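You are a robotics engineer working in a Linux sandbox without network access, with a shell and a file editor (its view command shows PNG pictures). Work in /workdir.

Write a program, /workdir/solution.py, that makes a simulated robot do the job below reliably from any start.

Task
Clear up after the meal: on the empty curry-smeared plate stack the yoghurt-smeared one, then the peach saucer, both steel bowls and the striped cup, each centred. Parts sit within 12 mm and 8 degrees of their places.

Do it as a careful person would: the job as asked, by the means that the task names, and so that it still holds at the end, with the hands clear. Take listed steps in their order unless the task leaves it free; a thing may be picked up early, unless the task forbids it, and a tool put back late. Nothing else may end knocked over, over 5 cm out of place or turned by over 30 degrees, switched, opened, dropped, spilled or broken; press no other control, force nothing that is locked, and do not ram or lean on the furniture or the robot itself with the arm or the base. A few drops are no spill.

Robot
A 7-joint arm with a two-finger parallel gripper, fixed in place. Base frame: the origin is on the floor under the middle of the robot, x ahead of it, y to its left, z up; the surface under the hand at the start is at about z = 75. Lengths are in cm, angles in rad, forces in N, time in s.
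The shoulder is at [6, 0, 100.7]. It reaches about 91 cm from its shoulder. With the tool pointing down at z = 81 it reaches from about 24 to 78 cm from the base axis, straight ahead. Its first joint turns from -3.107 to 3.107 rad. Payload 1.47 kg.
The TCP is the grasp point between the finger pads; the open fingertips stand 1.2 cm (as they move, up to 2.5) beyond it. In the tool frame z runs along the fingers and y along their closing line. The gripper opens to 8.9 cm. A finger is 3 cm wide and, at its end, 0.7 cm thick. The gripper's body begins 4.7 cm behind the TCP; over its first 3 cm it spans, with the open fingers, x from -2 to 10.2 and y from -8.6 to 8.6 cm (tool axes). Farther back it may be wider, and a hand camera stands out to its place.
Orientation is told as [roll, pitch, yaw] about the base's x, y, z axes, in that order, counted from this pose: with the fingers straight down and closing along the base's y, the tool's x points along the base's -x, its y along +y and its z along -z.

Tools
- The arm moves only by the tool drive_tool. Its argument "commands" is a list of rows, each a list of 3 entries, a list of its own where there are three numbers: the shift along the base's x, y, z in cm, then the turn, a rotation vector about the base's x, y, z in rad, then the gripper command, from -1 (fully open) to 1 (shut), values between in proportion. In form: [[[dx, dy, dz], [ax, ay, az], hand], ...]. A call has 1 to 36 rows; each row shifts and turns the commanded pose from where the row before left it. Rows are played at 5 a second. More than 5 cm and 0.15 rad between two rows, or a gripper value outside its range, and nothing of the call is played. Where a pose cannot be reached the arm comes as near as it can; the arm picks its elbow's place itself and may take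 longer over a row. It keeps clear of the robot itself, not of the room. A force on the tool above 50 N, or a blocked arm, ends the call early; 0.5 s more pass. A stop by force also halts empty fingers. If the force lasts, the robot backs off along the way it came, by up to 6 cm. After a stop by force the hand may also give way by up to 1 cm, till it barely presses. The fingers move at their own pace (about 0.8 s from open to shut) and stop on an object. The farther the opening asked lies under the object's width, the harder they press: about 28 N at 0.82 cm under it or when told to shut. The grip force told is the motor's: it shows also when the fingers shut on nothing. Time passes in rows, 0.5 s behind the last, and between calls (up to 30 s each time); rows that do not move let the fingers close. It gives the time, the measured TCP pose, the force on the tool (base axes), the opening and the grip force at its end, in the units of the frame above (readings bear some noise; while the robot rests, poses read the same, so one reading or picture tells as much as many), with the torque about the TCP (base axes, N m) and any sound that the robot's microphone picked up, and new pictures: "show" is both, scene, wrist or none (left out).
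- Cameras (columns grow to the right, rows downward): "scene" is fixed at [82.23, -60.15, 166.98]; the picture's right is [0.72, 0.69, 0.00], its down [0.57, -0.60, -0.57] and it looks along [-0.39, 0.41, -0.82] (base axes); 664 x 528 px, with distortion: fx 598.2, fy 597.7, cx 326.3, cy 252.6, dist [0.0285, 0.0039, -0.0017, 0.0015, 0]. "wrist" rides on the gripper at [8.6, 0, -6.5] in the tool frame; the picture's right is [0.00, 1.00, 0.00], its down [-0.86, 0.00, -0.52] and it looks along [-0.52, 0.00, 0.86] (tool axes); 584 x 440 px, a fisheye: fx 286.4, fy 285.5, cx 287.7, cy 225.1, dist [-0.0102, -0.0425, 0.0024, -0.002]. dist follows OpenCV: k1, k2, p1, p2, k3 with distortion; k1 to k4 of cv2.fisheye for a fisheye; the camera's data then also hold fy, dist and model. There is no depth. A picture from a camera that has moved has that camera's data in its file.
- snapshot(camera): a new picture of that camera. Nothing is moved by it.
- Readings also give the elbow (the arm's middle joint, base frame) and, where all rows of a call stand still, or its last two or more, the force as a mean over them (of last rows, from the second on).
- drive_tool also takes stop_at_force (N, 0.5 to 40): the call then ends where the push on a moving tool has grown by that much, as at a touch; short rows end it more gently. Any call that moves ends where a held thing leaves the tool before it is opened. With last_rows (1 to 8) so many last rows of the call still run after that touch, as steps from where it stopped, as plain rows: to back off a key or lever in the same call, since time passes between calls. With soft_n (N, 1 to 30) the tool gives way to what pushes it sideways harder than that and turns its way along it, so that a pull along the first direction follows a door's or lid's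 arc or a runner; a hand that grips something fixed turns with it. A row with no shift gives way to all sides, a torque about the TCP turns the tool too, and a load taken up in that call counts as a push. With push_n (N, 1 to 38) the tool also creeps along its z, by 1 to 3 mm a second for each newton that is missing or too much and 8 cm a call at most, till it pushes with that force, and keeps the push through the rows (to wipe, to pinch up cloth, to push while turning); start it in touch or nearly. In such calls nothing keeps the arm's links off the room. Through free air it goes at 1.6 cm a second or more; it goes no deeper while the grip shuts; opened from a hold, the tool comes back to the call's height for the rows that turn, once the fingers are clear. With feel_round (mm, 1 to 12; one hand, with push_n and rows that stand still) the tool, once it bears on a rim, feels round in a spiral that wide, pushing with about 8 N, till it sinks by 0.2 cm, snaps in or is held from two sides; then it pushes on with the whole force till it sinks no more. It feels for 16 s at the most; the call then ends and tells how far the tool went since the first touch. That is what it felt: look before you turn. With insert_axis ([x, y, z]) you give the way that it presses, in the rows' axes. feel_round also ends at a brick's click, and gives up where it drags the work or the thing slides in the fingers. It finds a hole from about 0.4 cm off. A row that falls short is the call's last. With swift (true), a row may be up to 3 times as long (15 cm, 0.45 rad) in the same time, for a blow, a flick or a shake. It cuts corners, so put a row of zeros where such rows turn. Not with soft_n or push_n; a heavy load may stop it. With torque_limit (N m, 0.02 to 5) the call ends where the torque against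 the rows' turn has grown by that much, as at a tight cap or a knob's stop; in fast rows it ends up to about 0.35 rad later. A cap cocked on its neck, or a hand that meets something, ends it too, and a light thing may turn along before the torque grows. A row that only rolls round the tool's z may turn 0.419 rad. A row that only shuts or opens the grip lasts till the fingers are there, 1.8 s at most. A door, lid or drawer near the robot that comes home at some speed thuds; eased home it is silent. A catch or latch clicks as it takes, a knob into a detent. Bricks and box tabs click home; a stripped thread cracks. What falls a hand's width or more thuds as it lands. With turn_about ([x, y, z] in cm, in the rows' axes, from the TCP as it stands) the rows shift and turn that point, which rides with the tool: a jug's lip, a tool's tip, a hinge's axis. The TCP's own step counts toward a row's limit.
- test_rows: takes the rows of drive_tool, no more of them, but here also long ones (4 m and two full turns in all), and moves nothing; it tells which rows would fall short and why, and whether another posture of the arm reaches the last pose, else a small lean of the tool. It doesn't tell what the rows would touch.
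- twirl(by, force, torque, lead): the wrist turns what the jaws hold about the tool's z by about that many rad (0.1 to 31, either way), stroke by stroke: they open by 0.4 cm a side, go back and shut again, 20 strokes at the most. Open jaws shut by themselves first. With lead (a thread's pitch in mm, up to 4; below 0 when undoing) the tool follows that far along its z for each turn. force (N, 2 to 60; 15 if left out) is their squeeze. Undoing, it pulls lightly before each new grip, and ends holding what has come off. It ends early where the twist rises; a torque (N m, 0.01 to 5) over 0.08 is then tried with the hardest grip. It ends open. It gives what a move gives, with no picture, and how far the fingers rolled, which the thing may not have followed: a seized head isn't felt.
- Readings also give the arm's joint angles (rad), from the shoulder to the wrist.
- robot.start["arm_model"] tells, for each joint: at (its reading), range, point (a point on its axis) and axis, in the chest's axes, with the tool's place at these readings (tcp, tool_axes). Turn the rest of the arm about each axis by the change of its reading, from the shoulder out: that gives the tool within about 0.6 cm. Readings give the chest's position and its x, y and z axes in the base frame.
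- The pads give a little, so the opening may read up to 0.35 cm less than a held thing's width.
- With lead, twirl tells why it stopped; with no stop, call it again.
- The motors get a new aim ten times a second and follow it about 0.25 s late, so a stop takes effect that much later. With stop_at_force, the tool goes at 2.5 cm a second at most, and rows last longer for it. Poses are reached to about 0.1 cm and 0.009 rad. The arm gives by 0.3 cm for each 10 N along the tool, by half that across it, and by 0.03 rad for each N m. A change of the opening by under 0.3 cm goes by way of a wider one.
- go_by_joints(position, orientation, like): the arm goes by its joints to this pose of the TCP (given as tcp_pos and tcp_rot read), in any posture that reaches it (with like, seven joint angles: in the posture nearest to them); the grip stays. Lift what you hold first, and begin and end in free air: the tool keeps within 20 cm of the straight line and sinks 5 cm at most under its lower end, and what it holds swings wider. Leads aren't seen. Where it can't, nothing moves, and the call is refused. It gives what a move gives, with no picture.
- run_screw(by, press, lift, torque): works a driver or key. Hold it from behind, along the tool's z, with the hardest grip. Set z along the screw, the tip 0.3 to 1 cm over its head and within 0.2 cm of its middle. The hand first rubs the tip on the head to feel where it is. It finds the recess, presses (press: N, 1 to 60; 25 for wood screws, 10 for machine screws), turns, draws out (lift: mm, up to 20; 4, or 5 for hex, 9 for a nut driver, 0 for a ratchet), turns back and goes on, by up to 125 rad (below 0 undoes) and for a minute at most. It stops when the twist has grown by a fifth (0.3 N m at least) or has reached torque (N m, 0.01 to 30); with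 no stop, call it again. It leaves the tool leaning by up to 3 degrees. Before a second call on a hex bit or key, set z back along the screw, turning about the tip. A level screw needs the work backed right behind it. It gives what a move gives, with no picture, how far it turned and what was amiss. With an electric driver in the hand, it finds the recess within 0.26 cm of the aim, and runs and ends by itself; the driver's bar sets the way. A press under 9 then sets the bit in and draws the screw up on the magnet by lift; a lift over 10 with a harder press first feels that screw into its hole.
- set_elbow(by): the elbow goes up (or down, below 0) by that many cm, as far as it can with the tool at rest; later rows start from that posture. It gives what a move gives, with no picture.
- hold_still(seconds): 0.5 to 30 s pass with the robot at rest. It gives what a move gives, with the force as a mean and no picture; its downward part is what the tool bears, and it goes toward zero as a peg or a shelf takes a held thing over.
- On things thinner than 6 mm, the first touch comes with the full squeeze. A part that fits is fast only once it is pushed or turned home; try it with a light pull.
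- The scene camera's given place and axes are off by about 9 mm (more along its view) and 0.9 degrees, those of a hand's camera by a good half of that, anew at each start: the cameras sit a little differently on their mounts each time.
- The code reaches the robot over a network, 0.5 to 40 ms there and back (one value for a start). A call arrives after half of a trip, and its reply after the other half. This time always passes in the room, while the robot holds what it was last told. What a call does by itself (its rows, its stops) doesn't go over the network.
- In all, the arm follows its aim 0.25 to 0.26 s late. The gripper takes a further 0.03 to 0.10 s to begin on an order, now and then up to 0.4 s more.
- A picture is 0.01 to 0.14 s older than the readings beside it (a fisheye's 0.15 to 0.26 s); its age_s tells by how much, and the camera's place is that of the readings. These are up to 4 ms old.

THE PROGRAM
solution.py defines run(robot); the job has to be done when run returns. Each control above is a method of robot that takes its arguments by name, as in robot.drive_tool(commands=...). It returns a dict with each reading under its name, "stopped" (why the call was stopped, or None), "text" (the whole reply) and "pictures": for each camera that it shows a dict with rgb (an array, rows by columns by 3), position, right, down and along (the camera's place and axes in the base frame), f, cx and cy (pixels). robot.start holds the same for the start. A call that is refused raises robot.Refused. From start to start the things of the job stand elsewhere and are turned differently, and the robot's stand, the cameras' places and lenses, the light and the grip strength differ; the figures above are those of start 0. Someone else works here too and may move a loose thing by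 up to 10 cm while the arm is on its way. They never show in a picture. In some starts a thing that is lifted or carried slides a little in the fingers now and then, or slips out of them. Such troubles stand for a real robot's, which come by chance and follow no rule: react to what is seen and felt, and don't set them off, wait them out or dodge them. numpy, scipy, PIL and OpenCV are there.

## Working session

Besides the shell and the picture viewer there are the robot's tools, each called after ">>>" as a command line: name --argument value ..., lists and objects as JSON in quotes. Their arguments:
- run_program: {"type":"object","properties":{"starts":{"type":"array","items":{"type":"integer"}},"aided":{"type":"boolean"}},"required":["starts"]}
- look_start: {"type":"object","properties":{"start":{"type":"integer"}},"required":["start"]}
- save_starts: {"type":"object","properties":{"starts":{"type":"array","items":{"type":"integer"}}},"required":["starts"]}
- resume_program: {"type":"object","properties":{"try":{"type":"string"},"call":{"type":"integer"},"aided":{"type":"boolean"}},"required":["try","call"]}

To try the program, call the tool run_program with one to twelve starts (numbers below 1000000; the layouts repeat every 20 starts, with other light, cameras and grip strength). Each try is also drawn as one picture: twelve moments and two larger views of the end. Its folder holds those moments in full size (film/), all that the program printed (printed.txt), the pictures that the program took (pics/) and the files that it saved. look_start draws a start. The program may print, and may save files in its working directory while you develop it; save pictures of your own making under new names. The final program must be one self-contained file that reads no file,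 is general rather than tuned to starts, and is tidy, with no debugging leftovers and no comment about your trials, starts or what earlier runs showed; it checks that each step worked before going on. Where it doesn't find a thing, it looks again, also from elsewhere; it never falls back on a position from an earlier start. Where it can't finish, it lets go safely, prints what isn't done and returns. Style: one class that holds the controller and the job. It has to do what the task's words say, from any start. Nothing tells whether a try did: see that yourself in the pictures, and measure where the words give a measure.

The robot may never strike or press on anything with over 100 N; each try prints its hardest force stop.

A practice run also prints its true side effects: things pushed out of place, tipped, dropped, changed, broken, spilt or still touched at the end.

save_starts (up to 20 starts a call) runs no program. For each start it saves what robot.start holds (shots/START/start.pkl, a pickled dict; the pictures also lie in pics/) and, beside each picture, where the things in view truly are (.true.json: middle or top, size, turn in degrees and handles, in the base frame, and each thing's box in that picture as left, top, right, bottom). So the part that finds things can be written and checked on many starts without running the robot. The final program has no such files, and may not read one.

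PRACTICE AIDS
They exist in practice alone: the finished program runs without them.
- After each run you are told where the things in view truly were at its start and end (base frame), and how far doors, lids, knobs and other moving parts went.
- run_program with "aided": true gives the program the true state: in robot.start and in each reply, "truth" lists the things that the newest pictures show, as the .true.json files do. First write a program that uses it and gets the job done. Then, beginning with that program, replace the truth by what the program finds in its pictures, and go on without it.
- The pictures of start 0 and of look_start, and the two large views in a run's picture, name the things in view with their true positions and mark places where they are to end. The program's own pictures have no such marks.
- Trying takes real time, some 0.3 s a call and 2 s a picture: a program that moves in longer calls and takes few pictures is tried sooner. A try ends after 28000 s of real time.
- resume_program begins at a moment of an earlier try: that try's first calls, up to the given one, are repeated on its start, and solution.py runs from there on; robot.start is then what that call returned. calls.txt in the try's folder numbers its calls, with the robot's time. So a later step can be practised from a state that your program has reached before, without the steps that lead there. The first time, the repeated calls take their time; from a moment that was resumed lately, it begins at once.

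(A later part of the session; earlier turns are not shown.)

View /workdir/runs/010_start2/film.png

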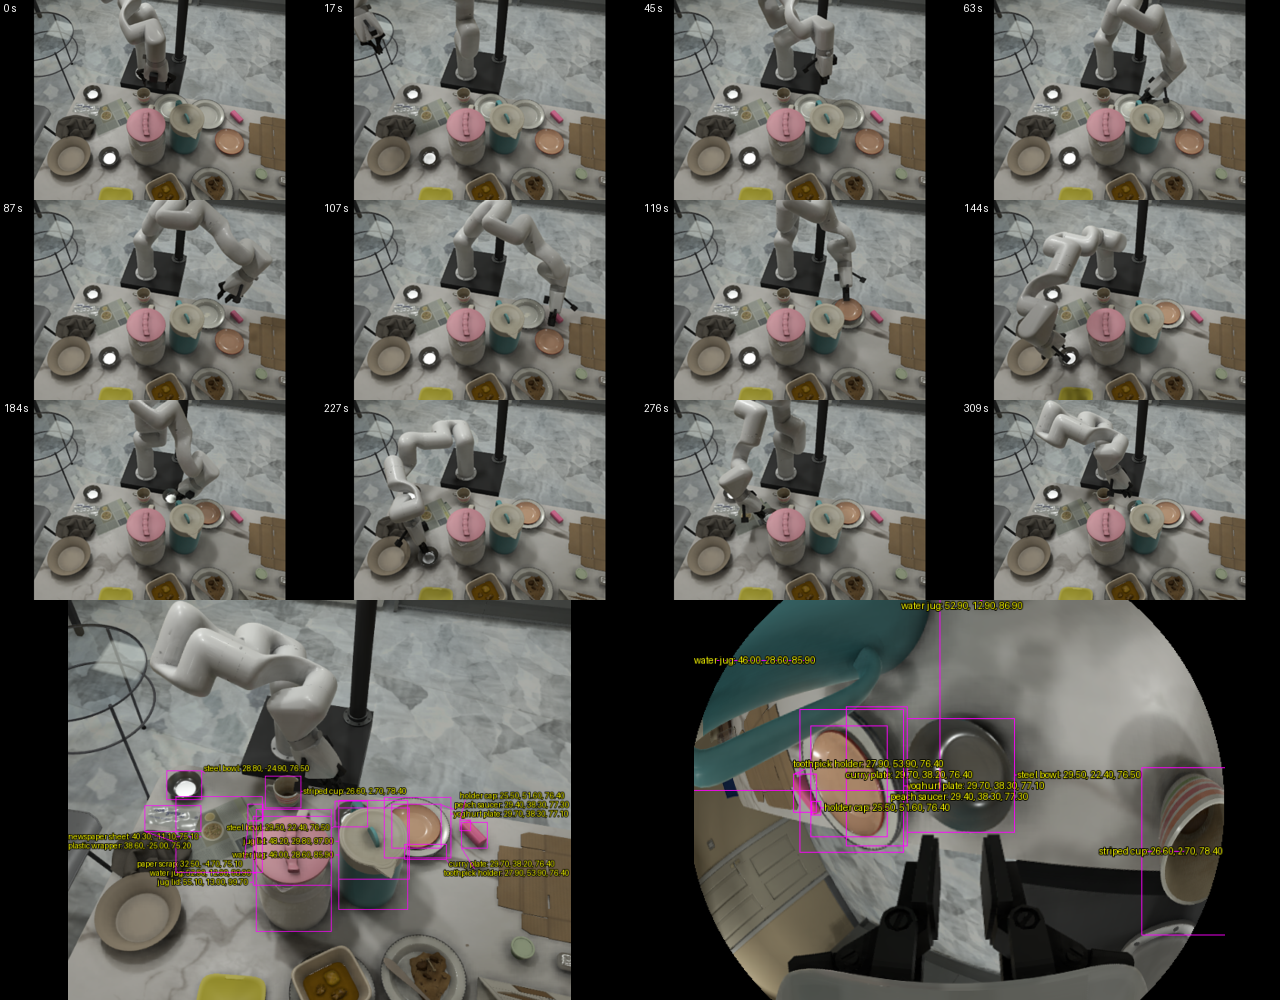

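```bash
cd /workdir && cat build.sh && wc -l src/*.py && cat src/a_head.py src/b_see.py
```

```text
#!/bin/sh
cat src/a_head.py src/b_see.py src/c_arm.py src/d_find.py src/e_job.py > solution.py
[ "$1" = dev ] && cat src/dev.py >> solution.py
python3 -m py_compile solution.py
  232 src/a_head.py
  194 src/b_see.py
  341 src/c_arm.py
  232 src/d_find.py
   58 src/dev.py
   96 src/dev_aided.py
  273 src/e_job.py
 1426 total
"""Stack the dishes of a finished meal on the empty curry plate.

Everything is found with the hand camera, by round rims of known size and colour; the same rims
tell how the camera sits on its mount. Plates, saucer and bowls are pinched at the rim with the
hand leaning along the wall, and the cup is gripped across. Each dish is measured in the hand,
set down by touch, and measured again on the stack.
Lengths are in cm and angles in rad, in the base frame. A step that fails raises RuntimeError.
"""
from types import SimpleNamespace as Record

import cv2
import numpy as np
from scipy.ndimage import gaussian_filter1d
from scipy.optimize import least_squares
from scipy.sparse import coo_matrix
from scipy.sparse.csgraph import dijkstra
from scipy.spatial import ConvexHull
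from scipy.spatial.transform import Rotation

rad = np.radians
TABLE = 75.0
UP = np.array([0.0, 0.0, 1.0])
LEVEL = np.array([1.0, 1.0, 0.0])
HEADINGS = np.arange(24) * rad(15)
TOOL_DOWN = np.diag([-1.0, 1.0, -1.0])
CAMERA_PLACE = np.array([8.6, 0.0, -6.5])
CAMERA_AXES = np.array([[0, 1, 0], [-0.856, 0, -0.517], [-0.517, 0, 0.856]])  # right, down, along
OPEN = 8.9
APPROACH, HOVER = 3.5, 7.0  # the last way to a grip along the fingers, and the descent before it
DISH_FLOOR = 0.45
MAST = (-7.5, 18.3, 3.5, 0.0, 200.0)  # the pole on the robot's own stand

# From logarithmic colours to tones: brightness, red over green, green over blue.
TONES = np.float32([[1 / 3, 1 / 3, 1 / 3], [1, -1, 0], [0, 1, -1]]).T
ANY_EDGE = np.float32([5.4, 8, 8])


def kind_of(name, radius, height, foot, line=None, tone=None, edge=None, handle=(), parts=(), **grip):
    """What is known of a kind of thing.

    radius and height are the rim's. Its edge shows at the radius line, where the tones change
    outward as edge says (None: in any way); tone is the colour just inside it. handle and parts
    are upright cylinders: (reach toward the handle, radius, bottom, top), from the rim's middle.
    """
    return Record(name=name, radius=radius, height=height, foot=foot, line=line, tone=tone,
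                  edge=edge, handle=handle, parts=parts, **grip)


# A pinch: the hand's lean from upright, the opening, and the outer fingertip's place (radius,
# height). draw is how far the fingers pull the rim in, sag how far the dish then hangs, held the
# openings that mean a hold, and dip how far its free side is lowered to set it down. release lists
# steps of the outer fingertip (outward, up, lean, opening). nest is how much higher the next dish
# of this kind stands in it.
PLATE = kind_of(
    "plate", 9.25, 2.52, 6.1, line=9.05, tone=(-0.1, 0.0, 0.04), edge=(-3.6, 0, 0), nest=0.6,
    lean=rad(54), gap=2.0, tip=(7.25, 0.8), draw=0.6, sag=rad(11), dip=rad(8), press=2,
    held=(0.3, 1.4),
    release=[(0, 0.1, 0, 2.0), (2.4, 0.7, rad(-22), 3.5), (1.5, 0.6, 0, 3.5), (0, 4, 0, 3.5)])
SAUCER = kind_of(
    "saucer", 6.95, 1.95, 4.2, line=6.98, tone=(-0.3, 0.25, 0.19), edge=(0, -6, 0), nest=0.5,
    lean=rad(45), gap=2.0, tip=(6.05, 0.65), draw=0.3, sag=rad(13), dip=rad(5), press=2,
    held=(0.12, 1.2),
    release=[(0, 0.1, 0, 1.8), (1.6, 0.9, rad(-20), 3.0), (1.0, 1.0, 0, 3.0), (0, 4, 0, 3.0)])
BOWL = kind_of(
    "bowl", 4.8, 2.84, 2.9, line=4.76, tone=(-0.75, 0.03, 0.04), nest=0.7,
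    lean=rad(32), gap=2.0, tip=(4.4, 0.7), draw=0.0, sag=rad(-2), dip=0.0, press=2,
    held=(0.12, 1.2),
    release=[(0, 0.1, 0, 2.0), (1.0, 1.2, rad(-10), 2.6), (0.8, 1.2, 0, 2.6), (0, 4, 0, 2.6)])
CUP = kind_of(
    "cup", 3.6, 6.9, 2.6, line=3.3, tone=(-0.65, 0.1, 0.17), edge=(4, -2, -3),
    handle=[(4.4, 0.3, -0.7, -0.2), (5.0, 0.3, -0.7, -0.2), (5.5, 0.3, -1.1, -0.4), (5.9, 0.3, -2.8, -0.6)],
    lean=rad(22), gap=OPEN, tip=None, sag=0.0, dip=0.0, press=5, held=(6.0, 7.8), release=None)
FULL_PLATE = kind_of("plate with food", 9.25, 2.75, 6.1, parts=[(0, 5, 0, 2.5)])
BREAD_BOWL = kind_of("bread bowl", 9.9, 4.4, 6.0, line=9.75, tone=(-0.3, 0.08, 0.12))
TEAL_JUG = kind_of(
    "teal jug", 7.6, 22.1, 7.0, line=7.5, tone=(-0.1, 0.04, 0.09),
    handle=[(9.6, 1.0, -2.8, -1.4), (11.4, 1.0, -4.5, -2), (11.8, 1.0, -9, -4.5), (11.5, 1.0, -13, -9),
            (10.4, 1.0, -16, -13), (8.8, 1.0, -17.2, -15.5)],
    parts=[(0, 2.5, 0, 1.7), (-8.5, 2.5, -4, 0)])
PINK_JUG = kind_of(
    "pink jug", 8.4, 24.4, 8.3, line=8.2, tone=(-0.1, 0.33, -0.09), edge=(0, -7, 3),
    handle=[(10.2, 1.4, -2.8, -1), (12, 1.4, -5, -2), (13.2, 1.4, -10, -5), (13, 1.4, -15, -10),
            (11.8, 1.4, -18.5, -15), (9.8, 1.4, -20, -18)],
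    parts=[(0, 6.5, 0, 2), (-8.2, 2, -4, 0)])
PINK_PATCH = kind_of("part of the toothpick holder", 1.8, 2.9, 1.8)

DISH_NAMES = [kind.name for kind in (PLATE, SAUCER, BOWL, CUP)]
ORDER = ["curry plate", "yoghurt plate", "peach saucer", "first steel bowl", "second steel bowl",
         "striped cup"]
WANTED = [(PLATE, 2), (SAUCER, 1), (BOWL, 2), (CUP, 1), (TEAL_JUG, 1), (PINK_JUG, 1)]


# ---------------------------------------------------------------- geometry

def heading(angle):
    angle = np.asarray(angle, float)
    return np.stack([np.cos(angle), np.sin(angle), np.zeros_like(angle)], -1)


def turn(vector):
    return Rotation.from_rotvec(vector).as_matrix()


def spin(angle):
    """Rotation about the vertical, for one angle or many."""
    return turn(np.asarray(angle, float)[..., None] * UP)


def unit(vector):
    return vector / np.linalg.norm(vector, axis=-1, keepdims=True)


def upright_to(normal):
    """The least rotation that takes the vertical to normal."""
    axis = np.cross(UP, normal)
    size = np.linalg.norm(axis, axis=-1, keepdims=True)
    return turn(axis * np.arctan2(size, normal[..., 2:]) / (size + 1e-12))


def tilt_of(normal):
    return float(np.arccos(np.clip(normal[2], -1, 1)))


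def apart(a, b):
    """Level distance between two points."""
    return float(np.hypot(a[0] - b[0], a[1] - b[1]))


def fingertip_reach(gap):
    """How far the fingertips stand beyond the TCP; they swing on 5.5 cm links."""
    return np.sqrt(5.5 ** 2 - (gap / 2 - 0.9) ** 2) - 3.0


def hand_spheres(places, axes, gap):
    """The hand as spheres: their middles for many tool poses, and their radii."""
    half = [(0, gap / 2 + 0.2, 0.6, 1.4), (0, gap / 2 + 0.9, -2.0, 1.6),
            (0, 3.9 + 0.37 * gap, -4.8, 1.4), (0, 3.6 + 0.37 * gap, -7.5, 1.6), (0, 1.8, -7.5, 2.9)]
    middle = [(0, 0, -11.5, 4.7), (-4.5, 0, -10, 2.8), (0, 0, -16, 4.6), (0, 0, -21, 5.0),
              (0, 0, -26, 5.2), (8.8, 0, -7.5, 2.6), (6, 0, -11.5, 2.2)]
    spheres = np.array(half + [(x, -y, z, r) for x, y, z, r in half] + middle)
    return places[:, None] + spheres[:, :3] @ axes.transpose(0, 2, 1), spheres[:, 3]


def gaps_to(posts, points, radius, half_height=0.0):
    """Distances from spheres, or from discs of some thickness, to upright cylinders.

    posts has rows (x, y, radius, bottom, top); the result has one last axis more than points.
    """
    side = np.hypot(points[..., 0, None] - posts[:, 0], points[..., 1, None] - posts[:, 1])
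    side = side - posts[:, 2]
    over = np.maximum(points[..., 2, None] - posts[:, 4], posts[:, 3] - points[..., 2, None])
    if half_height:
        side, over, radius = side - radius, over - half_height, 0.0
    outside = np.hypot(np.maximum(side, 0), np.maximum(over, 0))
    return outside + np.minimum(np.maximum(side, over), 0) - np.asarray(radius)[..., None]


def lift_over(posts, bottoms, radius):
    """How far level discs must rise to pass over upright cylinders, with a ramp round each."""
    side = np.hypot(bottoms[:, 0, None] - posts[:, 0], bottoms[:, 1, None] - posts[:, 1]) - posts[:, 2]
    ramp = 0.9 * np.maximum(0, side - radius - 1.5)
    return (posts[:, 4] + 1.5 - ramp - bottoms[:, 2, None]).max(1, initial=0)


def crowding(room, spare):
    """What it costs to come within room of things, and within spare of a joint's limit."""
    cost = 1.5 * np.maximum(0, 4 - room) ** 2 + 100 * np.maximum(0, 1.2 - room) + 1000 * np.maximum(0, -room)
    return np.where((room > -1) & (spare > 0), cost + 30 * np.maximum(0, 0.3 - spare), np.inf)


def cheapest_way(grid, start_costs, goal_costs):
    """The cost and the nodes of the best way through a carry map."""
    size = grid.cost.size
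    tails, heads, weights = [np.full(len(grid.starts), size)], [grid.starts], [start_costs + 1e-6]
    for step in np.array(list(np.ndindex(3, 3, 3))) - 1:
        if step.any():
            tails.append(grid.index[1:-1, 1:-1].ravel())
            heads.append(np.roll(grid.index, -step, (0, 1, 2))[1:-1, 1:-1].ravel())
            length = np.linalg.norm(step * [grid.pitch, 2.0, 2.0])
            weights.append(length * (grid.cost[tails[-1]] + grid.cost[heads[-1]]) / 2)
    tails, heads, weights = (np.concatenate(part) for part in (tails, heads, weights))
    keep = np.isfinite(weights)
    graph = coo_matrix((weights[keep], (tails[keep], heads[keep])), shape=(size + 1, size + 1))
    total, before = dijkstra(graph.tocsr(), indices=size, return_predecessors=True)
    total = total[grid.goals] + goal_costs
    way = [grid.goals[total.argmin()]]
    while np.isfinite(total.min()) and before[way[0]] != size:
        way.insert(0, before[way[0]])
    return total.min(), way


def grip_in_dish(kind, side):
    """Pose of the tool, counted from the rim's middle, that takes a dish with the fingers along x.

    For a pinch side tells which finger is the outer one, for a grip across which way the hand leans.
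    """
    if kind.tip is None:
        return -1.2 * UP, turn([side * kind.lean, 0, 0]) @ spin(-np.pi / 2) @ TOOL_DOWN
    out = np.array([np.cos(kind.lean), 0, -np.sin(kind.lean)])
    along = np.array([-np.sin(kind.lean), 0, -np.cos(kind.lean)])
    axes = np.column_stack([np.cross(side * out, along), side * out, along])
    tip = np.array([kind.tip[0], 0, kind.tip[1] - kind.height])
    return tip - out * kind.gap / 2 - along * fingertip_reach(kind.gap), axes


def hanging(kind, side):
    """Middle and normal of a rim in the tool frame, once the fingers have shut and lifted it."""
    place, axes = grip_in_dish(kind, side)
    if kind.tip is None:
        return -axes.T @ place, axes[2]
    pinch = axes.T @ (kind.radius * heading(0) - place) * [1, 0, 1] - kind.draw * UP
    tool = turn([0, kind.sag, 0]) @ axes
    return pinch - kind.radius * tool[0], tool[2]


def set_down_pose(kind, grip, seat):
    """Tool pose at which a dish, held level by grip, meets seat with the free side of its foot."""
    if not kind.dip:
        return seat + kind.height * UP + grip[0], grip[1]
    out = unit(grip[0] * LEVEL)
    dip = turn(-kind.dip * np.cross(UP, out))
    arm = grip[0] + kind.height * UP + kind.foot * out
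    return seat - kind.foot * out + (dip @ arm[..., None])[..., 0], dip @ grip[1]


def camera_pose(eye, target, roll):
    """Tool poses that put the hand camera at eye, aimed at target, on the side roll of the hand."""
    along = unit(target - eye)
    right = unit(np.cross(along, heading(roll)))
    axes = np.stack([right, np.cross(along, right), along], -1) @ CAMERA_AXES
    axes = Rotation.from_matrix(axes).as_matrix()
    return eye - axes @ CAMERA_PLACE, axes


# ---------------------------------------------------------------- pictures

def make_view(picture):
    """A hand-camera picture as tones, with NaN where it shows the hand or nothing."""
    rgb = cv2.GaussianBlur(picture["rgb"].astype(np.float32), (0, 0), 0.7)
    height, width = rgb.shape[:2]
    row, column = np.mgrid[:height, :width]
    value = rgb.max(2)
    hand = ((value < 0.27 * np.percentile(value, 85)) & (row > 0.55 * height)).astype(np.uint8)
    hand = cv2.dilate(cv2.morphologyEx(hand, cv2.MORPH_OPEN, np.ones((7, 7))), np.ones((9, 9)))
    rim = np.hypot(column - picture["cx"], row - picture["cy"]) > 0.48 * width
    colour = np.log(rgb + 12) @ TONES
    colour[(hand > 0) | rim | (row > 0.91 * height)] = np.nan
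    given = np.array(picture["position"]), np.array([picture[k] for k in ("right", "down", "along")])
    return Record(colour=colour, given=given, eye=given[0], axes=given[1], dist=picture["dist"],
                  focal=np.array([picture["f"], picture["fy"]]),
                  middle=np.array([picture["cx"], picture["cy"]]))


def mounted(given, mount):
    """Place and axes of a camera that sits off its given pose by mount (shift, turn)."""
    return given[0] + mount[:3] @ given[1], turn(mount[3:]).T @ given[1]


def project(view, points):
    """Pixels of points in the fisheye picture."""
    local = (points - view.eye) @ view.axes.T
    side = np.hypot(local[..., 0], local[..., 1]) + 1e-9
    angle = np.arctan2(side, local[..., 2])
    bent = angle * np.polyval([*view.dist[::-1], 1], np.minimum(angle, 1.25) ** 2)
    return local[..., :2] * (bent / side)[..., None] * view.focal + view.middle


def colours_at(view, pixels):
    where = pixels.reshape(-1, pixels.shape[-2], 2).astype(np.float32)
    found = cv2.remap(view.colour, where, None, cv2.INTER_LINEAR, borderValue=(np.nan,) * 3)
    return found.reshape(*pixels.shape[:-1], 3)


def level_grid(centre, reach, pitch):
    steps = np.arange(-reach, reach, pitch)
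    x, y = np.meshgrid(steps, steps)
    return centre + np.stack([x, y, 0 * x], -1)


def circle(centre, normal, radius, count=120):
    return centre + radius * heading(np.arange(count) * 2 * np.pi / count) @ upright_to(normal).T


def hidden(eye, points, things):
    """Which points lie behind one of the things."""
    rays, result = points - eye, np.zeros(points.shape[:-1], bool)
    for thing in things:
        kind = thing.kind
        for share in np.linspace(0, 1, 2 + int(kind.height / 3)):
            middle = thing.centre - share * kind.height * thing.normal - eye
            far = (middle @ thing.normal) / (rays @ thing.normal + 1e-9)
            off = np.linalg.norm(far[..., None] * rays - middle, axis=-1)
            result |= (far > 0) & (far < 0.99) & (off < kind.radius + share * (kind.foot - kind.radius) + 0.2)
    return result


def freedom(level, rise=0.0, tilt=0.0):
    """The ways in which a rim may lie off a guess: rows of (shift, turn), sized as is likely."""
    rows = np.diag([level, level, rise, tilt, tilt, 0.0])
    return rows[rows.any(1)]


def play_in_hand(place, axes, centre):
    """The ways in which a held rim may have slid or swung between the fingers."""
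    swings = axes.T * rad([5, 6, 2])[:, None]
    slides = axes.T * np.array([0.3, 0.15, 0.35])[:, None]
    return np.block([[np.cross(swings, centre - place - 1.5 * axes[:, 2]), swings], [slides, 0 * slides]])


def edge_strength(kind, across, along):
    """How much a change of colour, outward across a line and along it, looks like this kind's rim."""
    size, stray = (np.linalg.norm(step * ANY_EDGE, axis=-1) for step in (across, along))
    straight = size ** 2 / (size ** 2 + 3 * stray ** 2 + 1e-9)
    if kind.edge is not None:
        size = np.maximum(across @ np.float32(kind.edge), 0)
    return size, np.tanh(size ** 1.5) * straight


def rim_candidates(view, kind, around, reach, count=4):
    """Middles of the best level circles of this kind's size, at the height of around."""
    pitch = 0.3
    grid = level_grid(around, reach + kind.radius, pitch)
    plan = colours_at(view, project(view, grid))
    slope_x, slope_y = (cv2.Sobel(plan, cv2.CV_32F, *order, scale=0.25) for order in ((1, 0), (0, 1)))
    margin = int(kind.line / pitch) + 1
    size = len(grid) - 2 * margin
    votes = np.zeros((size, size), np.float32)
    for x, y, _ in heading(np.arange(40) * 2 * np.pi / 40).tolist():
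        left, top = (margin + round(kind.line * part / pitch) for part in (x, y))
        dx, dy = (slope[top:top + size, left:left + size] for slope in (slope_x, slope_y))
        votes += np.nan_to_num(edge_strength(kind, x * dx + y * dy, y * dx - x * dy)[1]) / 40
    votes -= cv2.blur(votes, (9, 9))
    peaks = np.argwhere((votes == cv2.dilate(votes, np.ones((9, 9)))) & (votes > 0.05))
    peaks = peaks[np.argsort(-votes[tuple(peaks.T)])[:count]]
    return grid[tuple(peaks.T + margin)]


def rim_table(view, kind, centre, normal, ways, others, width):
    """Edges on lines across the rim's picture, and how fast each of the ways moves the rim along them."""
    points = circle(centre, normal, kind.line)
    pixels = project(view, points)
    pitch = np.clip(22 / np.linalg.norm(points - view.eye, axis=1, keepdims=True), 1, 2.2)
    tangent = pitch * unit(np.roll(pixels, -1, 0) - np.roll(pixels, 1, 0))
    outward = tangent[:, ::-1] * [1, -1]
    outward *= np.sign(((pixels - pixels.mean(0)) * outward).sum())
    lines = pixels[:, None] + np.arange(-width - 2, width + 3)[:, None] * outward[:, None]
    behind, profile, ahead = (colours_at(view, lines + k * tangent[:, None]) for k in (-2, 0, 2))
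    profile = (behind + profile + ahead) / 3
    size, strength = edge_strength(kind, 1.5 * (profile[:, 2:] - profile[:, :-2]),
                                   0.75 * (ahead - behind)[:, 1:-1])
    crest = (size[:, 1:-1] >= size[:, 2:]) & (size[:, 1:-1] > size[:, :-2])
    seen = np.isfinite(size[:, width + 1]) & ~hidden(view.eye, points, others)
    moves = ways[:, None, :3] + np.cross(ways[:, None, 3:], points - centre)
    rates = ((project(view, points + 0.01 * moves) - pixels) * outward / pitch ** 2).sum(-1) / 0.01
    return np.where(crest, np.nan_to_num(strength[:, 1:-1]), 0)[seen], rates[:, seen]


def fit_rim(views, kind, centre, normal, ways, others=()):
    """Fit a rim to its edge in the views, by a random search that narrows down.

    Gives the rim with its score (0 to 1) and the share of it that others and the hand left in sight.
    """
    def tables(width):
        parts = [rim_table(view, kind, centre, normal, ways, others, width) for view in views]
        return np.vstack([part[0] for part in parts]), np.hstack([part[1] for part in parts])

    random, total = np.random.default_rng(0), np.zeros(len(ways))
    for spread in (1.0, 0.2):
        strength, rates = tables(40)
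        if len(strength) < 15:
            break
        mean, cover = 0 * total, np.eye(len(total)) * spread ** 2
        for _ in range(7):
            tries = random.multivariate_normal(mean, cover, 40 * len(total) ** 2)
            blur = np.clip(0.25 * np.sqrt((rates * (cover @ rates)).sum(0).mean()), 0.9, 3.0)
            table = gaussian_filter1d(strength, blur, axis=1, mode="constant") * 2.5 * blur
            at = np.clip(np.rint(tries @ rates).astype(int) + 40, 0, 80)
            gain = table[np.arange(len(table)), at].sum(1) - ((tries + total) ** 2).sum(1)
            best = tries[np.argsort(-gain)[:6 * len(total)]]
            mean, cover = best[:2 * len(total)].mean(0), 2 * np.cov(best.T) + 1e-6 * np.eye(len(total))
        total += mean
        move = mean @ ways
        centre, normal = centre + move[:3], turn(move[3:]) @ normal
    strength = tables(1)[0]
    return Record(centre=centre, normal=normal, score=strength.max(1).sum() / max(len(strength), 15),
                  seen=len(strength) / 120 / len(views))


def inner_tone(views, kind, rim, shares, others=()):
    """The median tone on rings inside a rim; NaN if they aren't in sight."""
    points = np.array([circle(rim.centre, rim.normal, share * kind.line, 24) for share in shares])
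    tones = np.vstack([colours_at(view, project(view, points))[~hidden(view.eye, points, others)]
                       for view in views])
    tones = tones[np.isfinite(tones[:, 0])]
    return np.median(tones, 0) if len(tones) else np.full(3, np.nan)


def likeness(tone, expected):
    """How well a tone fits the expected one, 0 to 1."""
    room = np.array([0.5, 0.04, 0.04]) + 0.25 * np.hypot(*expected[1:]) * np.array([0, 1, 1])
    return float(np.nan_to_num(np.exp(-0.5 * (((tone - expected) / room) ** 4).sum())))


def smear(view, plate, others):
    """How much creamier a patch on the plate's floor is than the rest of it; NaN if unseen."""
    points = level_grid(plate.centre - (PLATE.height - 0.45) * UP, 4.5, 0.15)
    tones = cv2.blur(colours_at(view, project(view, points)), (5, 5))
    floor = np.linalg.norm(points - points.mean((0, 1)), axis=-1) < 4.3
    seen = floor & np.isfinite(tones[..., 0]) & ~hidden(view.eye, points, others)
    if seen.sum() < 0.9 * floor.sum():
        return np.nan
    tones = tones[seen] - np.median(tones[seen], 0)
    return np.percentile(np.minimum(tones[:, 2], tones[:, 0] / 2), 97)


def handle_evidence(view, thing, others, angles):
    """For each direction, how much of the handle would lie on a stripe of its width in the picture."""
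    reach, radius, bottom, top = np.array(thing.kind.handle).T
    along = np.linspace(0, len(reach) - 1, 16)
    reach, height = (np.interp(along, np.arange(len(part)), part) for part in (reach, (bottom + top) / 2))
    points = thing.centre + reach[:, None] * heading(angles)[:, None] + height[:, None] * UP
    aside = (1.3 * radius[0] + 0.25) * heading(angles + np.pi / 2)[:, None]
    left, on, right = (colours_at(view, project(view, points + k * aside)) * ANY_EDGE for k in (-1, 0, 1))
    stripe = np.linalg.norm(on - (left + right) / 2, axis=-1) - np.linalg.norm(left - right, axis=-1) / 2
    unseen = hidden(view.eye, points, [thing, *others]) | np.isnan(stripe)
    return np.where(unseen, 0, np.tanh(np.maximum(stripe, 0)) - 0.1).mean(1)
```

```bash
cd /workdir && cat src/c_arm.py
```

```text
class DishStacker:
    """The arm's controller and the job."""

    def __init__(self, robot):
        self.robot = robot
        self.reading = robot.start
        self.aim = self.pose()
        self.opening = OPEN
        self.mount = np.zeros(6)  # how the hand camera sits off its given pose
        self.white = np.zeros(3)  # the tone of white in this light
        self.views, self.landmarks = [], []
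        self.things, self.dishes = [], []  # all on the table; the stack's dishes, lowest first
        self.outline = None  # the edges of the area that the things stand in
        self.refused = []  # postures that the robot wouldn't take
        self.floor = TABLE + 28  # the empty hand stays above this till the tall things are known
        self.random = np.random.default_rng(0)
        model, chest = robot.start["arm_model"], np.array(robot.start["chest position"])
        self.model = Record(
            at=np.array(model["at"]), range=np.array(model["range"]),
            point=np.array(model["point"]) + chest, axis=unit(np.array(model["axis"])),
            tcp=np.array(model["tcp"]) + chest, tool=np.array(model["tool_axes"]).T)
        self.shoulder = self.model.point[0]

    # ------------------------------------------------------------ the arm's model

    def forward(self, joints):
        """TCP, tool axes, and each joint's point and axis, for many postures."""
        model = self.model
        rot, shift = np.tile(np.eye(3), (len(joints), 1, 1)), np.zeros((len(joints), 3))
        points, axes = [], []
        for point, axis, angle in zip(model.point, model.axis, (joints - model.at).T):
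            points.append(rot @ point + shift)
            axes.append(rot @ axis)
            rot = rot @ turn(angle[:, None] * axis)
            shift = points[-1] - rot @ point
        return rot @ model.tcp + shift, rot @ model.tool, np.stack(points, 1), np.stack(axes, 1)

    def postures(self, places, axes, by_rows=False):
        """Elbow-up joint angles for many tool poses, and the room to their limits (below 0: none).

        A move by rows may also pass through a straight wrist, as the elbow then swings aside.
        """
        wrist = places - 25 * axes[:, :, 2] - self.shoulder
        joints = np.tile([0, 0.2, 0, 1.8, 0, 1.3, 0], (len(places), 1))
        joints[:, 0] = np.arctan2(wrist[:, 1], wrist[:, 0])
        free = [0, 1, 3, 4, 5]
        for _ in range(14):
            tcp, tool, points, shafts = self.forward(joints)
            error = np.hstack([(places - tcp) / 30, np.cross(tool[:, :, 2], axes[:, :, 2])])
            swing = np.cross(shafts[:, free], tool[:, None, :, 2])
            jacobian = np.concatenate([np.cross(shafts[:, free], (tcp[:, None] - points[:, free])) / 30,
                                       np.cross(tool[:, None, :, 2], swing)], 2)
            normal = jacobian @ jacobian.transpose(0, 2, 1) + 1e-3 * np.eye(5)
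            step = np.linalg.solve(normal, jacobian @ error[:, :, None])[:, :, 0]
            joints[:, free] += step * np.minimum(1, 0.6 / (abs(step).max(1, keepdims=True) + 1e-9))
            joints[:, 3] = np.clip(joints[:, 3], 0.3, 3.15)
        tcp, tool, _, _ = self.forward(joints)
        joints[:, 6] = np.arctan2((axes[:, :, 0] * tool[:, :, 1]).sum(1),
                                  (axes[:, :, 0] * tool[:, :, 0]).sum(1))
        miss = np.linalg.norm(np.hstack([(places - tcp) / 10, tool[:, :, 2] - axes[:, :, 2]]), axis=1)
        allowed = np.where(by_rows & (abs(joints[:, 5]) < 0.4), 0.15, 0.01)
        return joints, np.where(miss < allowed, self.joint_room(joints, by_rows), -1.0)

    def joint_room(self, joints, by_rows=False):
        low, high = self.model.range.T
        room = np.minimum(joints - low, high - joints) - 0.04
        room[:, 3] = np.minimum(room[:, 3], joints[:, 3] - 0.4)
        if by_rows:
            room[:, 4] = room[:, 6] = 2.6 - np.arccos(np.cos(joints[:, 4] + joints[:, 6]))
            return room.min(1)
        room[:, 5] = np.minimum(room[:, 5], joints[:, 5] - 0.2)
        return np.column_stack([room] + [abs(joints - posture).max(1) - 0.15
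                                         for posture in self.refused]).min(1)

    def clearance(self, joints, posts, gap, floor):
        """Least distance of the arm from the posts, the table and the robot's own column and mast."""
        tcp, tool, points, shafts = self.forward(joints)
        hand, radii = hand_spheres(tcp, tool, gap)
        back = np.array([0, 8, 16, 24, 32.0])
        forearm = points[:, 4, None] - shafts[:, 4, None] * back[:, None]
        upper = points[:, 1, None] + shafts[:, 2, None] * np.array([[14.0], [24.0]])
        centres = np.hstack([hand, forearm, points[:, 3, None], upper])
        radii = np.r_[radii, 7.5, 7.5, 6.0, 6.0, 7.5, 8.5, 6.5, 6.5]
        column = np.array([[*self.shoulder[:2], 5.0, 0, self.shoulder[2] + 7]])
        least = gaps_to(column, centres[:, :-7], radii[:-7]).min((1, 2))
        least = np.minimum(least, (centres[:, :, 2] - radii)[:, :-2].min(1) - floor)
        return np.minimum(least, gaps_to(np.vstack([posts, MAST]), centres, radii).min((1, 2)))

    def posts(self, without=()):
        """What stands on the table, as upright cylinders (x, y, radius, bottom, top)."""
        rows = []
        for thing in self.things:
            if any(thing is other for other in without):
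                continue
            kind, (x, y, z) = thing.kind, thing.centre
            rows.append((x, y, kind.radius, TABLE, z + kind.radius * np.sin(tilt_of(thing.normal))))
            for reach, radius, bottom, top in [*kind.handle, *kind.parts]:
                rows += [(x + reach * way[0], y + reach * way[1], radius, z + bottom, z + top)
                         for way in heading(thing.handles)]
        return np.unique(np.reshape(rows, (-1, 5)), axis=0)

    # ------------------------------------------------------------ moving

    def pose(self):
        axes = Rotation.from_euler("xyz", self.reading["tcp_rot"]).as_matrix() @ TOOL_DOWN
        return np.array(self.reading["tcp_pos"], float), axes

    def joints(self):
        return np.array(self.reading["joint angles"], float)

    def command(self, name, **arguments):
        try:
            self.reading = getattr(self.robot, name)(**arguments)
        except self.robot.Refused as refusal:
            raise RuntimeError(f"the robot refused a move ({refusal})") from None
        return self.reading

    def drive(self, steps, pace=2.0, rest=0, **guard):
        """Go in straight lines through steps of (place, axes, opening), pace cm a row.

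        Tells whether the move ended at a touch that was asked for with stop_at_force.
        """
        rows = []
        for place, axes, opening in steps:
            shift = place - self.aim[0]
            twist = Rotation.from_matrix(axes @ self.aim[1].T).as_rotvec()
            count = 1 + int(max(np.linalg.norm(shift) / pace,
                                np.linalg.norm(twist) / min(0.14, 0.1 * pace)))
            for gap in np.linspace(self.opening, opening, count + 1)[1:]:
                rows.append([(shift / count).tolist(), (twist / count).tolist(), 1 - 2 * gap / OPEN])
            self.aim, self.opening = (place, axes), opening
        rows += [[[0, 0, 0], [0, 0, 0], 1 - 2 * self.opening / OPEN]] * rest
        for first in range(0, len(rows), 36):
            reply = self.command("drive_tool", commands=rows[first:first + 36], **guard)
            short = any(key.startswith("out of reach") for key in reply)
            if reply["stopped"] or short:
                self.aim = self.pose()
                if "as much as was asked" in (reply["stopped"] or ""):
                    return True
                raise RuntimeError(reply["stopped"] or "a pose was out of reach")
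        return False

    def shift(self, by, **how):
        return self.drive([(self.aim[0] + by, self.aim[1], self.opening)], **how)

    def set_opening(self, gap):
        self.opening = gap
        self.drive([], rest=4)

    def hop(self, joints, place=None, axes=None):
        """One short move by the joints, to a posture and the pose that goes with it."""
        if place is None:
            place, axes = (part[0] for part in self.forward(joints[None])[:2])
        angles = Rotation.from_matrix(axes @ TOOL_DOWN).as_euler("xyz")
        try:
            reply = self.command("go_by_joints", position=place.tolist(),
                                 orientation=angles.tolist(), like=joints.tolist())
        except RuntimeError:
            self.refused.append(joints)
            raise
        self.aim = self.pose() if reply["stopped"] else (place, axes)
        if reply["stopped"]:
            raise RuntimeError(reply["stopped"])

    def travel(self, place, axes):
        """Take the empty hand to a pose, round and over all that stands on the table."""
        goal, spare = self.postures(place[None], axes[None])
        if spare[0] < 0:
            raise RuntimeError("a pose is out of reach")
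        ends = np.vstack([self.joints(), goal])
        posts = self.posts()
        nodes = np.vstack([ends, self.stopovers(ends, place, axes)])
        room = self.clearance(nodes, posts, self.opening, self.floor)
        if room[1] < 0:
            raise RuntimeError("there is no room for the arm at a pose")
        weights = np.array([1.5, 1.5, 1, 1, 0.5, 0.5, 0.25])
        cost = np.linalg.norm((nodes[:, None] - nodes) * weights, axis=2) + 0.15
        cost[room < min(3.0, room[:2].min())] = np.inf
        checked = set()
        while True:
            total, before = dijkstra(cost, indices=0, return_predecessors=True)
            if not np.isfinite(total[1]):
                raise RuntimeError("there is no free way to a pose")
            way = [1]
            while way[0]:
                way.insert(0, before[way[0]])
            legs = set(zip(way, way[1:]))
            if legs <= checked:
                break
            for a, b in legs - checked:
                share = np.linspace(0, 1, 30)
                need = np.minimum(3.5, np.minimum(room[a] + 10 * share, room[b] + 10 * (1 - share)))
                between = np.linspace(nodes[a], nodes[b], 30)
                if (self.clearance(between, posts, self.opening, self.floor) < need - 0.5).any():
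                    cost[a, b] = np.inf
                checked.add((a, b))
        stops = []
        for a, b in zip(way, way[1:]):
            count = 1 + int(abs((nodes[b] - nodes[a]) * weights).max() / 0.9)
            stops.extend(np.linspace(nodes[a], nodes[b], count + 1)[1:])
        for joints in stops[:-1]:
            self.hop(joints)
        self.hop(goal[0], place, axes)

    def stopovers(self, ends, place, axes):
        """Postures over both ends of a journey, and some high over the table between them."""
        here = self.pose()
        places, turns = [], []
        for point, tool in (here, (place, axes)):
            inward = unit((self.shoulder - point) * LEVEL)
            for rise in (5, 10, 16, 23, 30):
                for pull in (0, 8, 16):
                    places.append(point + rise * UP + pull * inward)
                    turns.append(tool)
        near, spare = self.postures(np.array(places), np.array(turns))
        high = ends[0] + (ends[1] - ends[0]) * self.random.uniform(-0.1, 1.1, (40, 1))
        high[:, 1:6] = [-0.2, 0, 1.5, 0, 1.8] + self.random.uniform(-0.3, 0.3, (40, 5)) * [1, 0, 1, 1, 1]
        return np.vstack([near[spare > 0], high[self.joint_room(high) > 0]])

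    def viewpoint(self, target, distance, slant, unlike):
        """The best free pose from which the hand camera sees target otherwise than the views in unlike."""
        grid = np.meshgrid(np.arange(0, 6.2, rad(30)), np.arange(0, 6.2, rad(30)),
                           slant + rad([0, 15, 30]), distance + np.array([0, 7, 15.0]))
        bearing, roll, slants, far = (part.ravel() for part in grid)
        eyes = target + far[:, None] * (np.sin(slants)[:, None] * heading(bearing)
                                        + np.cos(slants)[:, None] * UP)
        places, axes = camera_pose(eyes, target + 0.15 * far[:, None] * -heading(roll), roll)
        joints, spare = self.postures(places, axes)
        posts = self.posts()
        room = self.clearance(joints, posts, self.opening, self.floor)
        cost = np.linalg.norm((joints - self.joints()) * [1, 1, 0, 1, 0.5, 0.5, 0.25], axis=1)
        cost += 4 * (slants - slant) + 0.12 * (far - distance) + np.maximum(0, 6 - room)
        cost += 3 * np.maximum(0, 0.3 - spare) + 2 * np.maximum(0, axes[:, 2, 2] + 0.7)
        tall = posts[posts[:, 4] > TABLE + 12]
        sight = np.linspace(eyes, target, 12)[:-2]
        cost += 1.5 * np.maximum(0, 5 - gaps_to(tall, sight, 0.0).min((0, 2), initial=99))
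        for view in unlike:
            between = np.arccos(np.clip(unit(eyes - target) @ unit(view.eye - target), -1, 1))
            cost += 8 * np.maximum(0, rad(45) - between) + 0.8 * axes[:, :, 1] @ view.axes[0]
        cost[(spare < 0) | (room < 3)] = np.inf
        best = cost.argmin()
        if not np.isfinite(cost[best]):
            raise RuntimeError("there is no place to look from")
        return places[best], axes[best]

    # ------------------------------------------------------------ planning a carry

    def carry_map(self, dish, grip, goal):
        """A grid of ways to hold the level dish between its place and goal, with their costs.

        The dish keeps low, rising only over what is in its way, and stays among the things seen
        on the table, so that it would land on the table if it slipped.
        """
        kind, start = dish.kind, dish.centre
        along = heading(np.arctan2(goal[1] - start[1], goal[0] - start[0]))
        count = round(apart(start, goal) / 2.5)
        pitch = apart(start, goal) / count if count else 2.5
        i, j, k = np.meshgrid(np.arange(-4, count + 5), np.arange(-9, 10), np.arange(len(HEADINGS)),
                              indexing="ij")
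        spots = (start * LEVEL + (TABLE + kind.height) * UP
                 + np.outer(i * pitch, along) + np.outer(j * 2.0, np.cross(UP, along)))
        turns = spin(HEADINGS)[k.ravel()]
        places, axes = spots + turns @ grip[0], turns @ grip[1]
        gap = 1.0 if kind.tip else OPEN

        low = self.posts(without=[dish] + [thing for thing in self.things if thing.kind.height > 12])
        tall = self.posts(without=[thing for thing in self.things if thing.kind.height <= 12])
        hand, radii = hand_spheres(places, axes, gap)
        lift = np.minimum(3.3, 2.4 + 0.15 * np.linalg.norm((spots - dish.origin) * LEVEL, axis=1))
        lift = np.maximum(lift, lift_over(low, spots - kind.height * UP, kind.foot))
        for n, radius in enumerate(radii):
            lift = np.maximum(lift, lift_over(low, hand[:, n] - (radius - 0.5) * UP, 0.6 * radius))
        spots, places = (part + np.outer(lift, UP) for part in (spots, places))

        joints, spare = self.postures(places, axes, by_rows=True)
        width = max([kind.radius] + [part[0] for part in kind.handle])
        room = np.minimum(gaps_to(tall, spots - 0.5 * UP, width, 0.5).min(-1, initial=99),
                          self.clearance(joints, tall, gap, TABLE - 5))
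        outside = (spots[:, :2] @ self.outline[:, :2].T + self.outline[:, 2]).max(-1)
        cost = 1 + 0.3 * (lift - 2.4) ** 2 + 0.15 * np.maximum(0, outside - 1) ** 2 + crowding(room, spare)
        index = np.arange(cost.size).reshape(i.shape)
        return Record(places=places, axes=axes, room=room, cost=cost, index=index, pitch=pitch,
                      starts=index[4, 9], goals=index[4 + count, 9])

    def pose_costs(self, poses, posts, by_rows=False):
        """For each heading, the cost of the worst of some (places, axes, opening) poses."""
        worst = 0.0
        for places, axes, gap in poses:
            joints, spare = self.postures(places, axes, by_rows)
            hand, radii = hand_spheres(places, axes, gap)
            spare[(hand[:, :, 2] - radii).min(1) < TABLE] = -1
            worst = np.maximum(worst, crowding(self.clearance(joints, posts, gap, TABLE - 5), spare))
        return 10 * worst

    def set_down_costs(self, dish, grip, seat):
        """The cost of setting the dish on seat and letting go, for each heading."""
        kind, turns = dish.kind, spin(HEADINGS)
        places, axes = set_down_pose(kind, (turns @ grip[0], turns @ grip[1]), seat)
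        poses = [(places + 0.5 * UP, axes, kind.gap), (places + 8 * UP, axes, kind.gap)]
        if kind.release:
            out = unit(turns @ grip[0] * LEVEL)
            lean = sum(step[2] for step in kind.release)
            poses.append((places + 2.5 * out + 3 * UP, turn(lean * np.cross(UP, out)) @ axes, 3.5))
        under = [other for other in self.dishes[:dish.rank] if apart(other.centre, seat) < 3]
        return self.pose_costs(poses, self.posts(without=[dish, *under]), by_rows=True)

    def seat(self, dish):
        """Where the middle of a dish's foot belongs in the stack."""
        under = self.dishes[dish.rank - 1]
        step = under.kind.nest if under.kind is dish.kind else DISH_FLOOR
        return self.dishes[0].centre * LEVEL + (under.centre[2] - under.kind.height + step) * UP

    def choose_grip(self, dish):
        """The pose from which the dish is best taken, given the way to the stack and the room there."""
        kind, seat = dish.kind, self.seat(dish)
        turns = upright_to(dish.normal) @ spin(HEADINGS)
        posts = self.posts(without=[dish])
        choices = []
        for side in (1, -1) if kind.tip else (0, 1, -1):
            place, axes = grip_in_dish(kind, side)
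            places, tools = dish.centre + turns @ place, turns @ axes
            back = places - APPROACH * tools[:, :, 2]
            costs = self.pose_costs([(places, tools, kind.gap), (back, tools, kind.gap),
                                     (back + HOVER * UP, tools, kind.gap)], posts)
            for failed in dish.failed:
                costs += 2000 * np.maximum(0, np.cos(HEADINGS - failed) - 0.7)
            if kind.handle:
                across = abs(np.cos(HEADINGS[:, None] - dish.handles)).max(1)
                costs += np.where(across < 0.75, 100 * across ** 2 + 40 * abs(side), np.inf)
            tool = turn([0, kind.sag, 0]) @ axes
            grip = -tool @ hanging(kind, side)[0], tool
            grid = self.carry_map(dish, grip, seat)
            grid.cost[grid.starts] = np.minimum(grid.cost[grid.starts], 200)
            total, way = cheapest_way(grid, costs, self.set_down_costs(dish, grip, seat))
            choices.append((total, HEADINGS[way[0] % len(HEADINGS)], side))
        total, angle, side = min(choices)
        if not np.isfinite(total):
            raise RuntimeError(f"there is no room to take the {dish.name}")
        return angle, side
```

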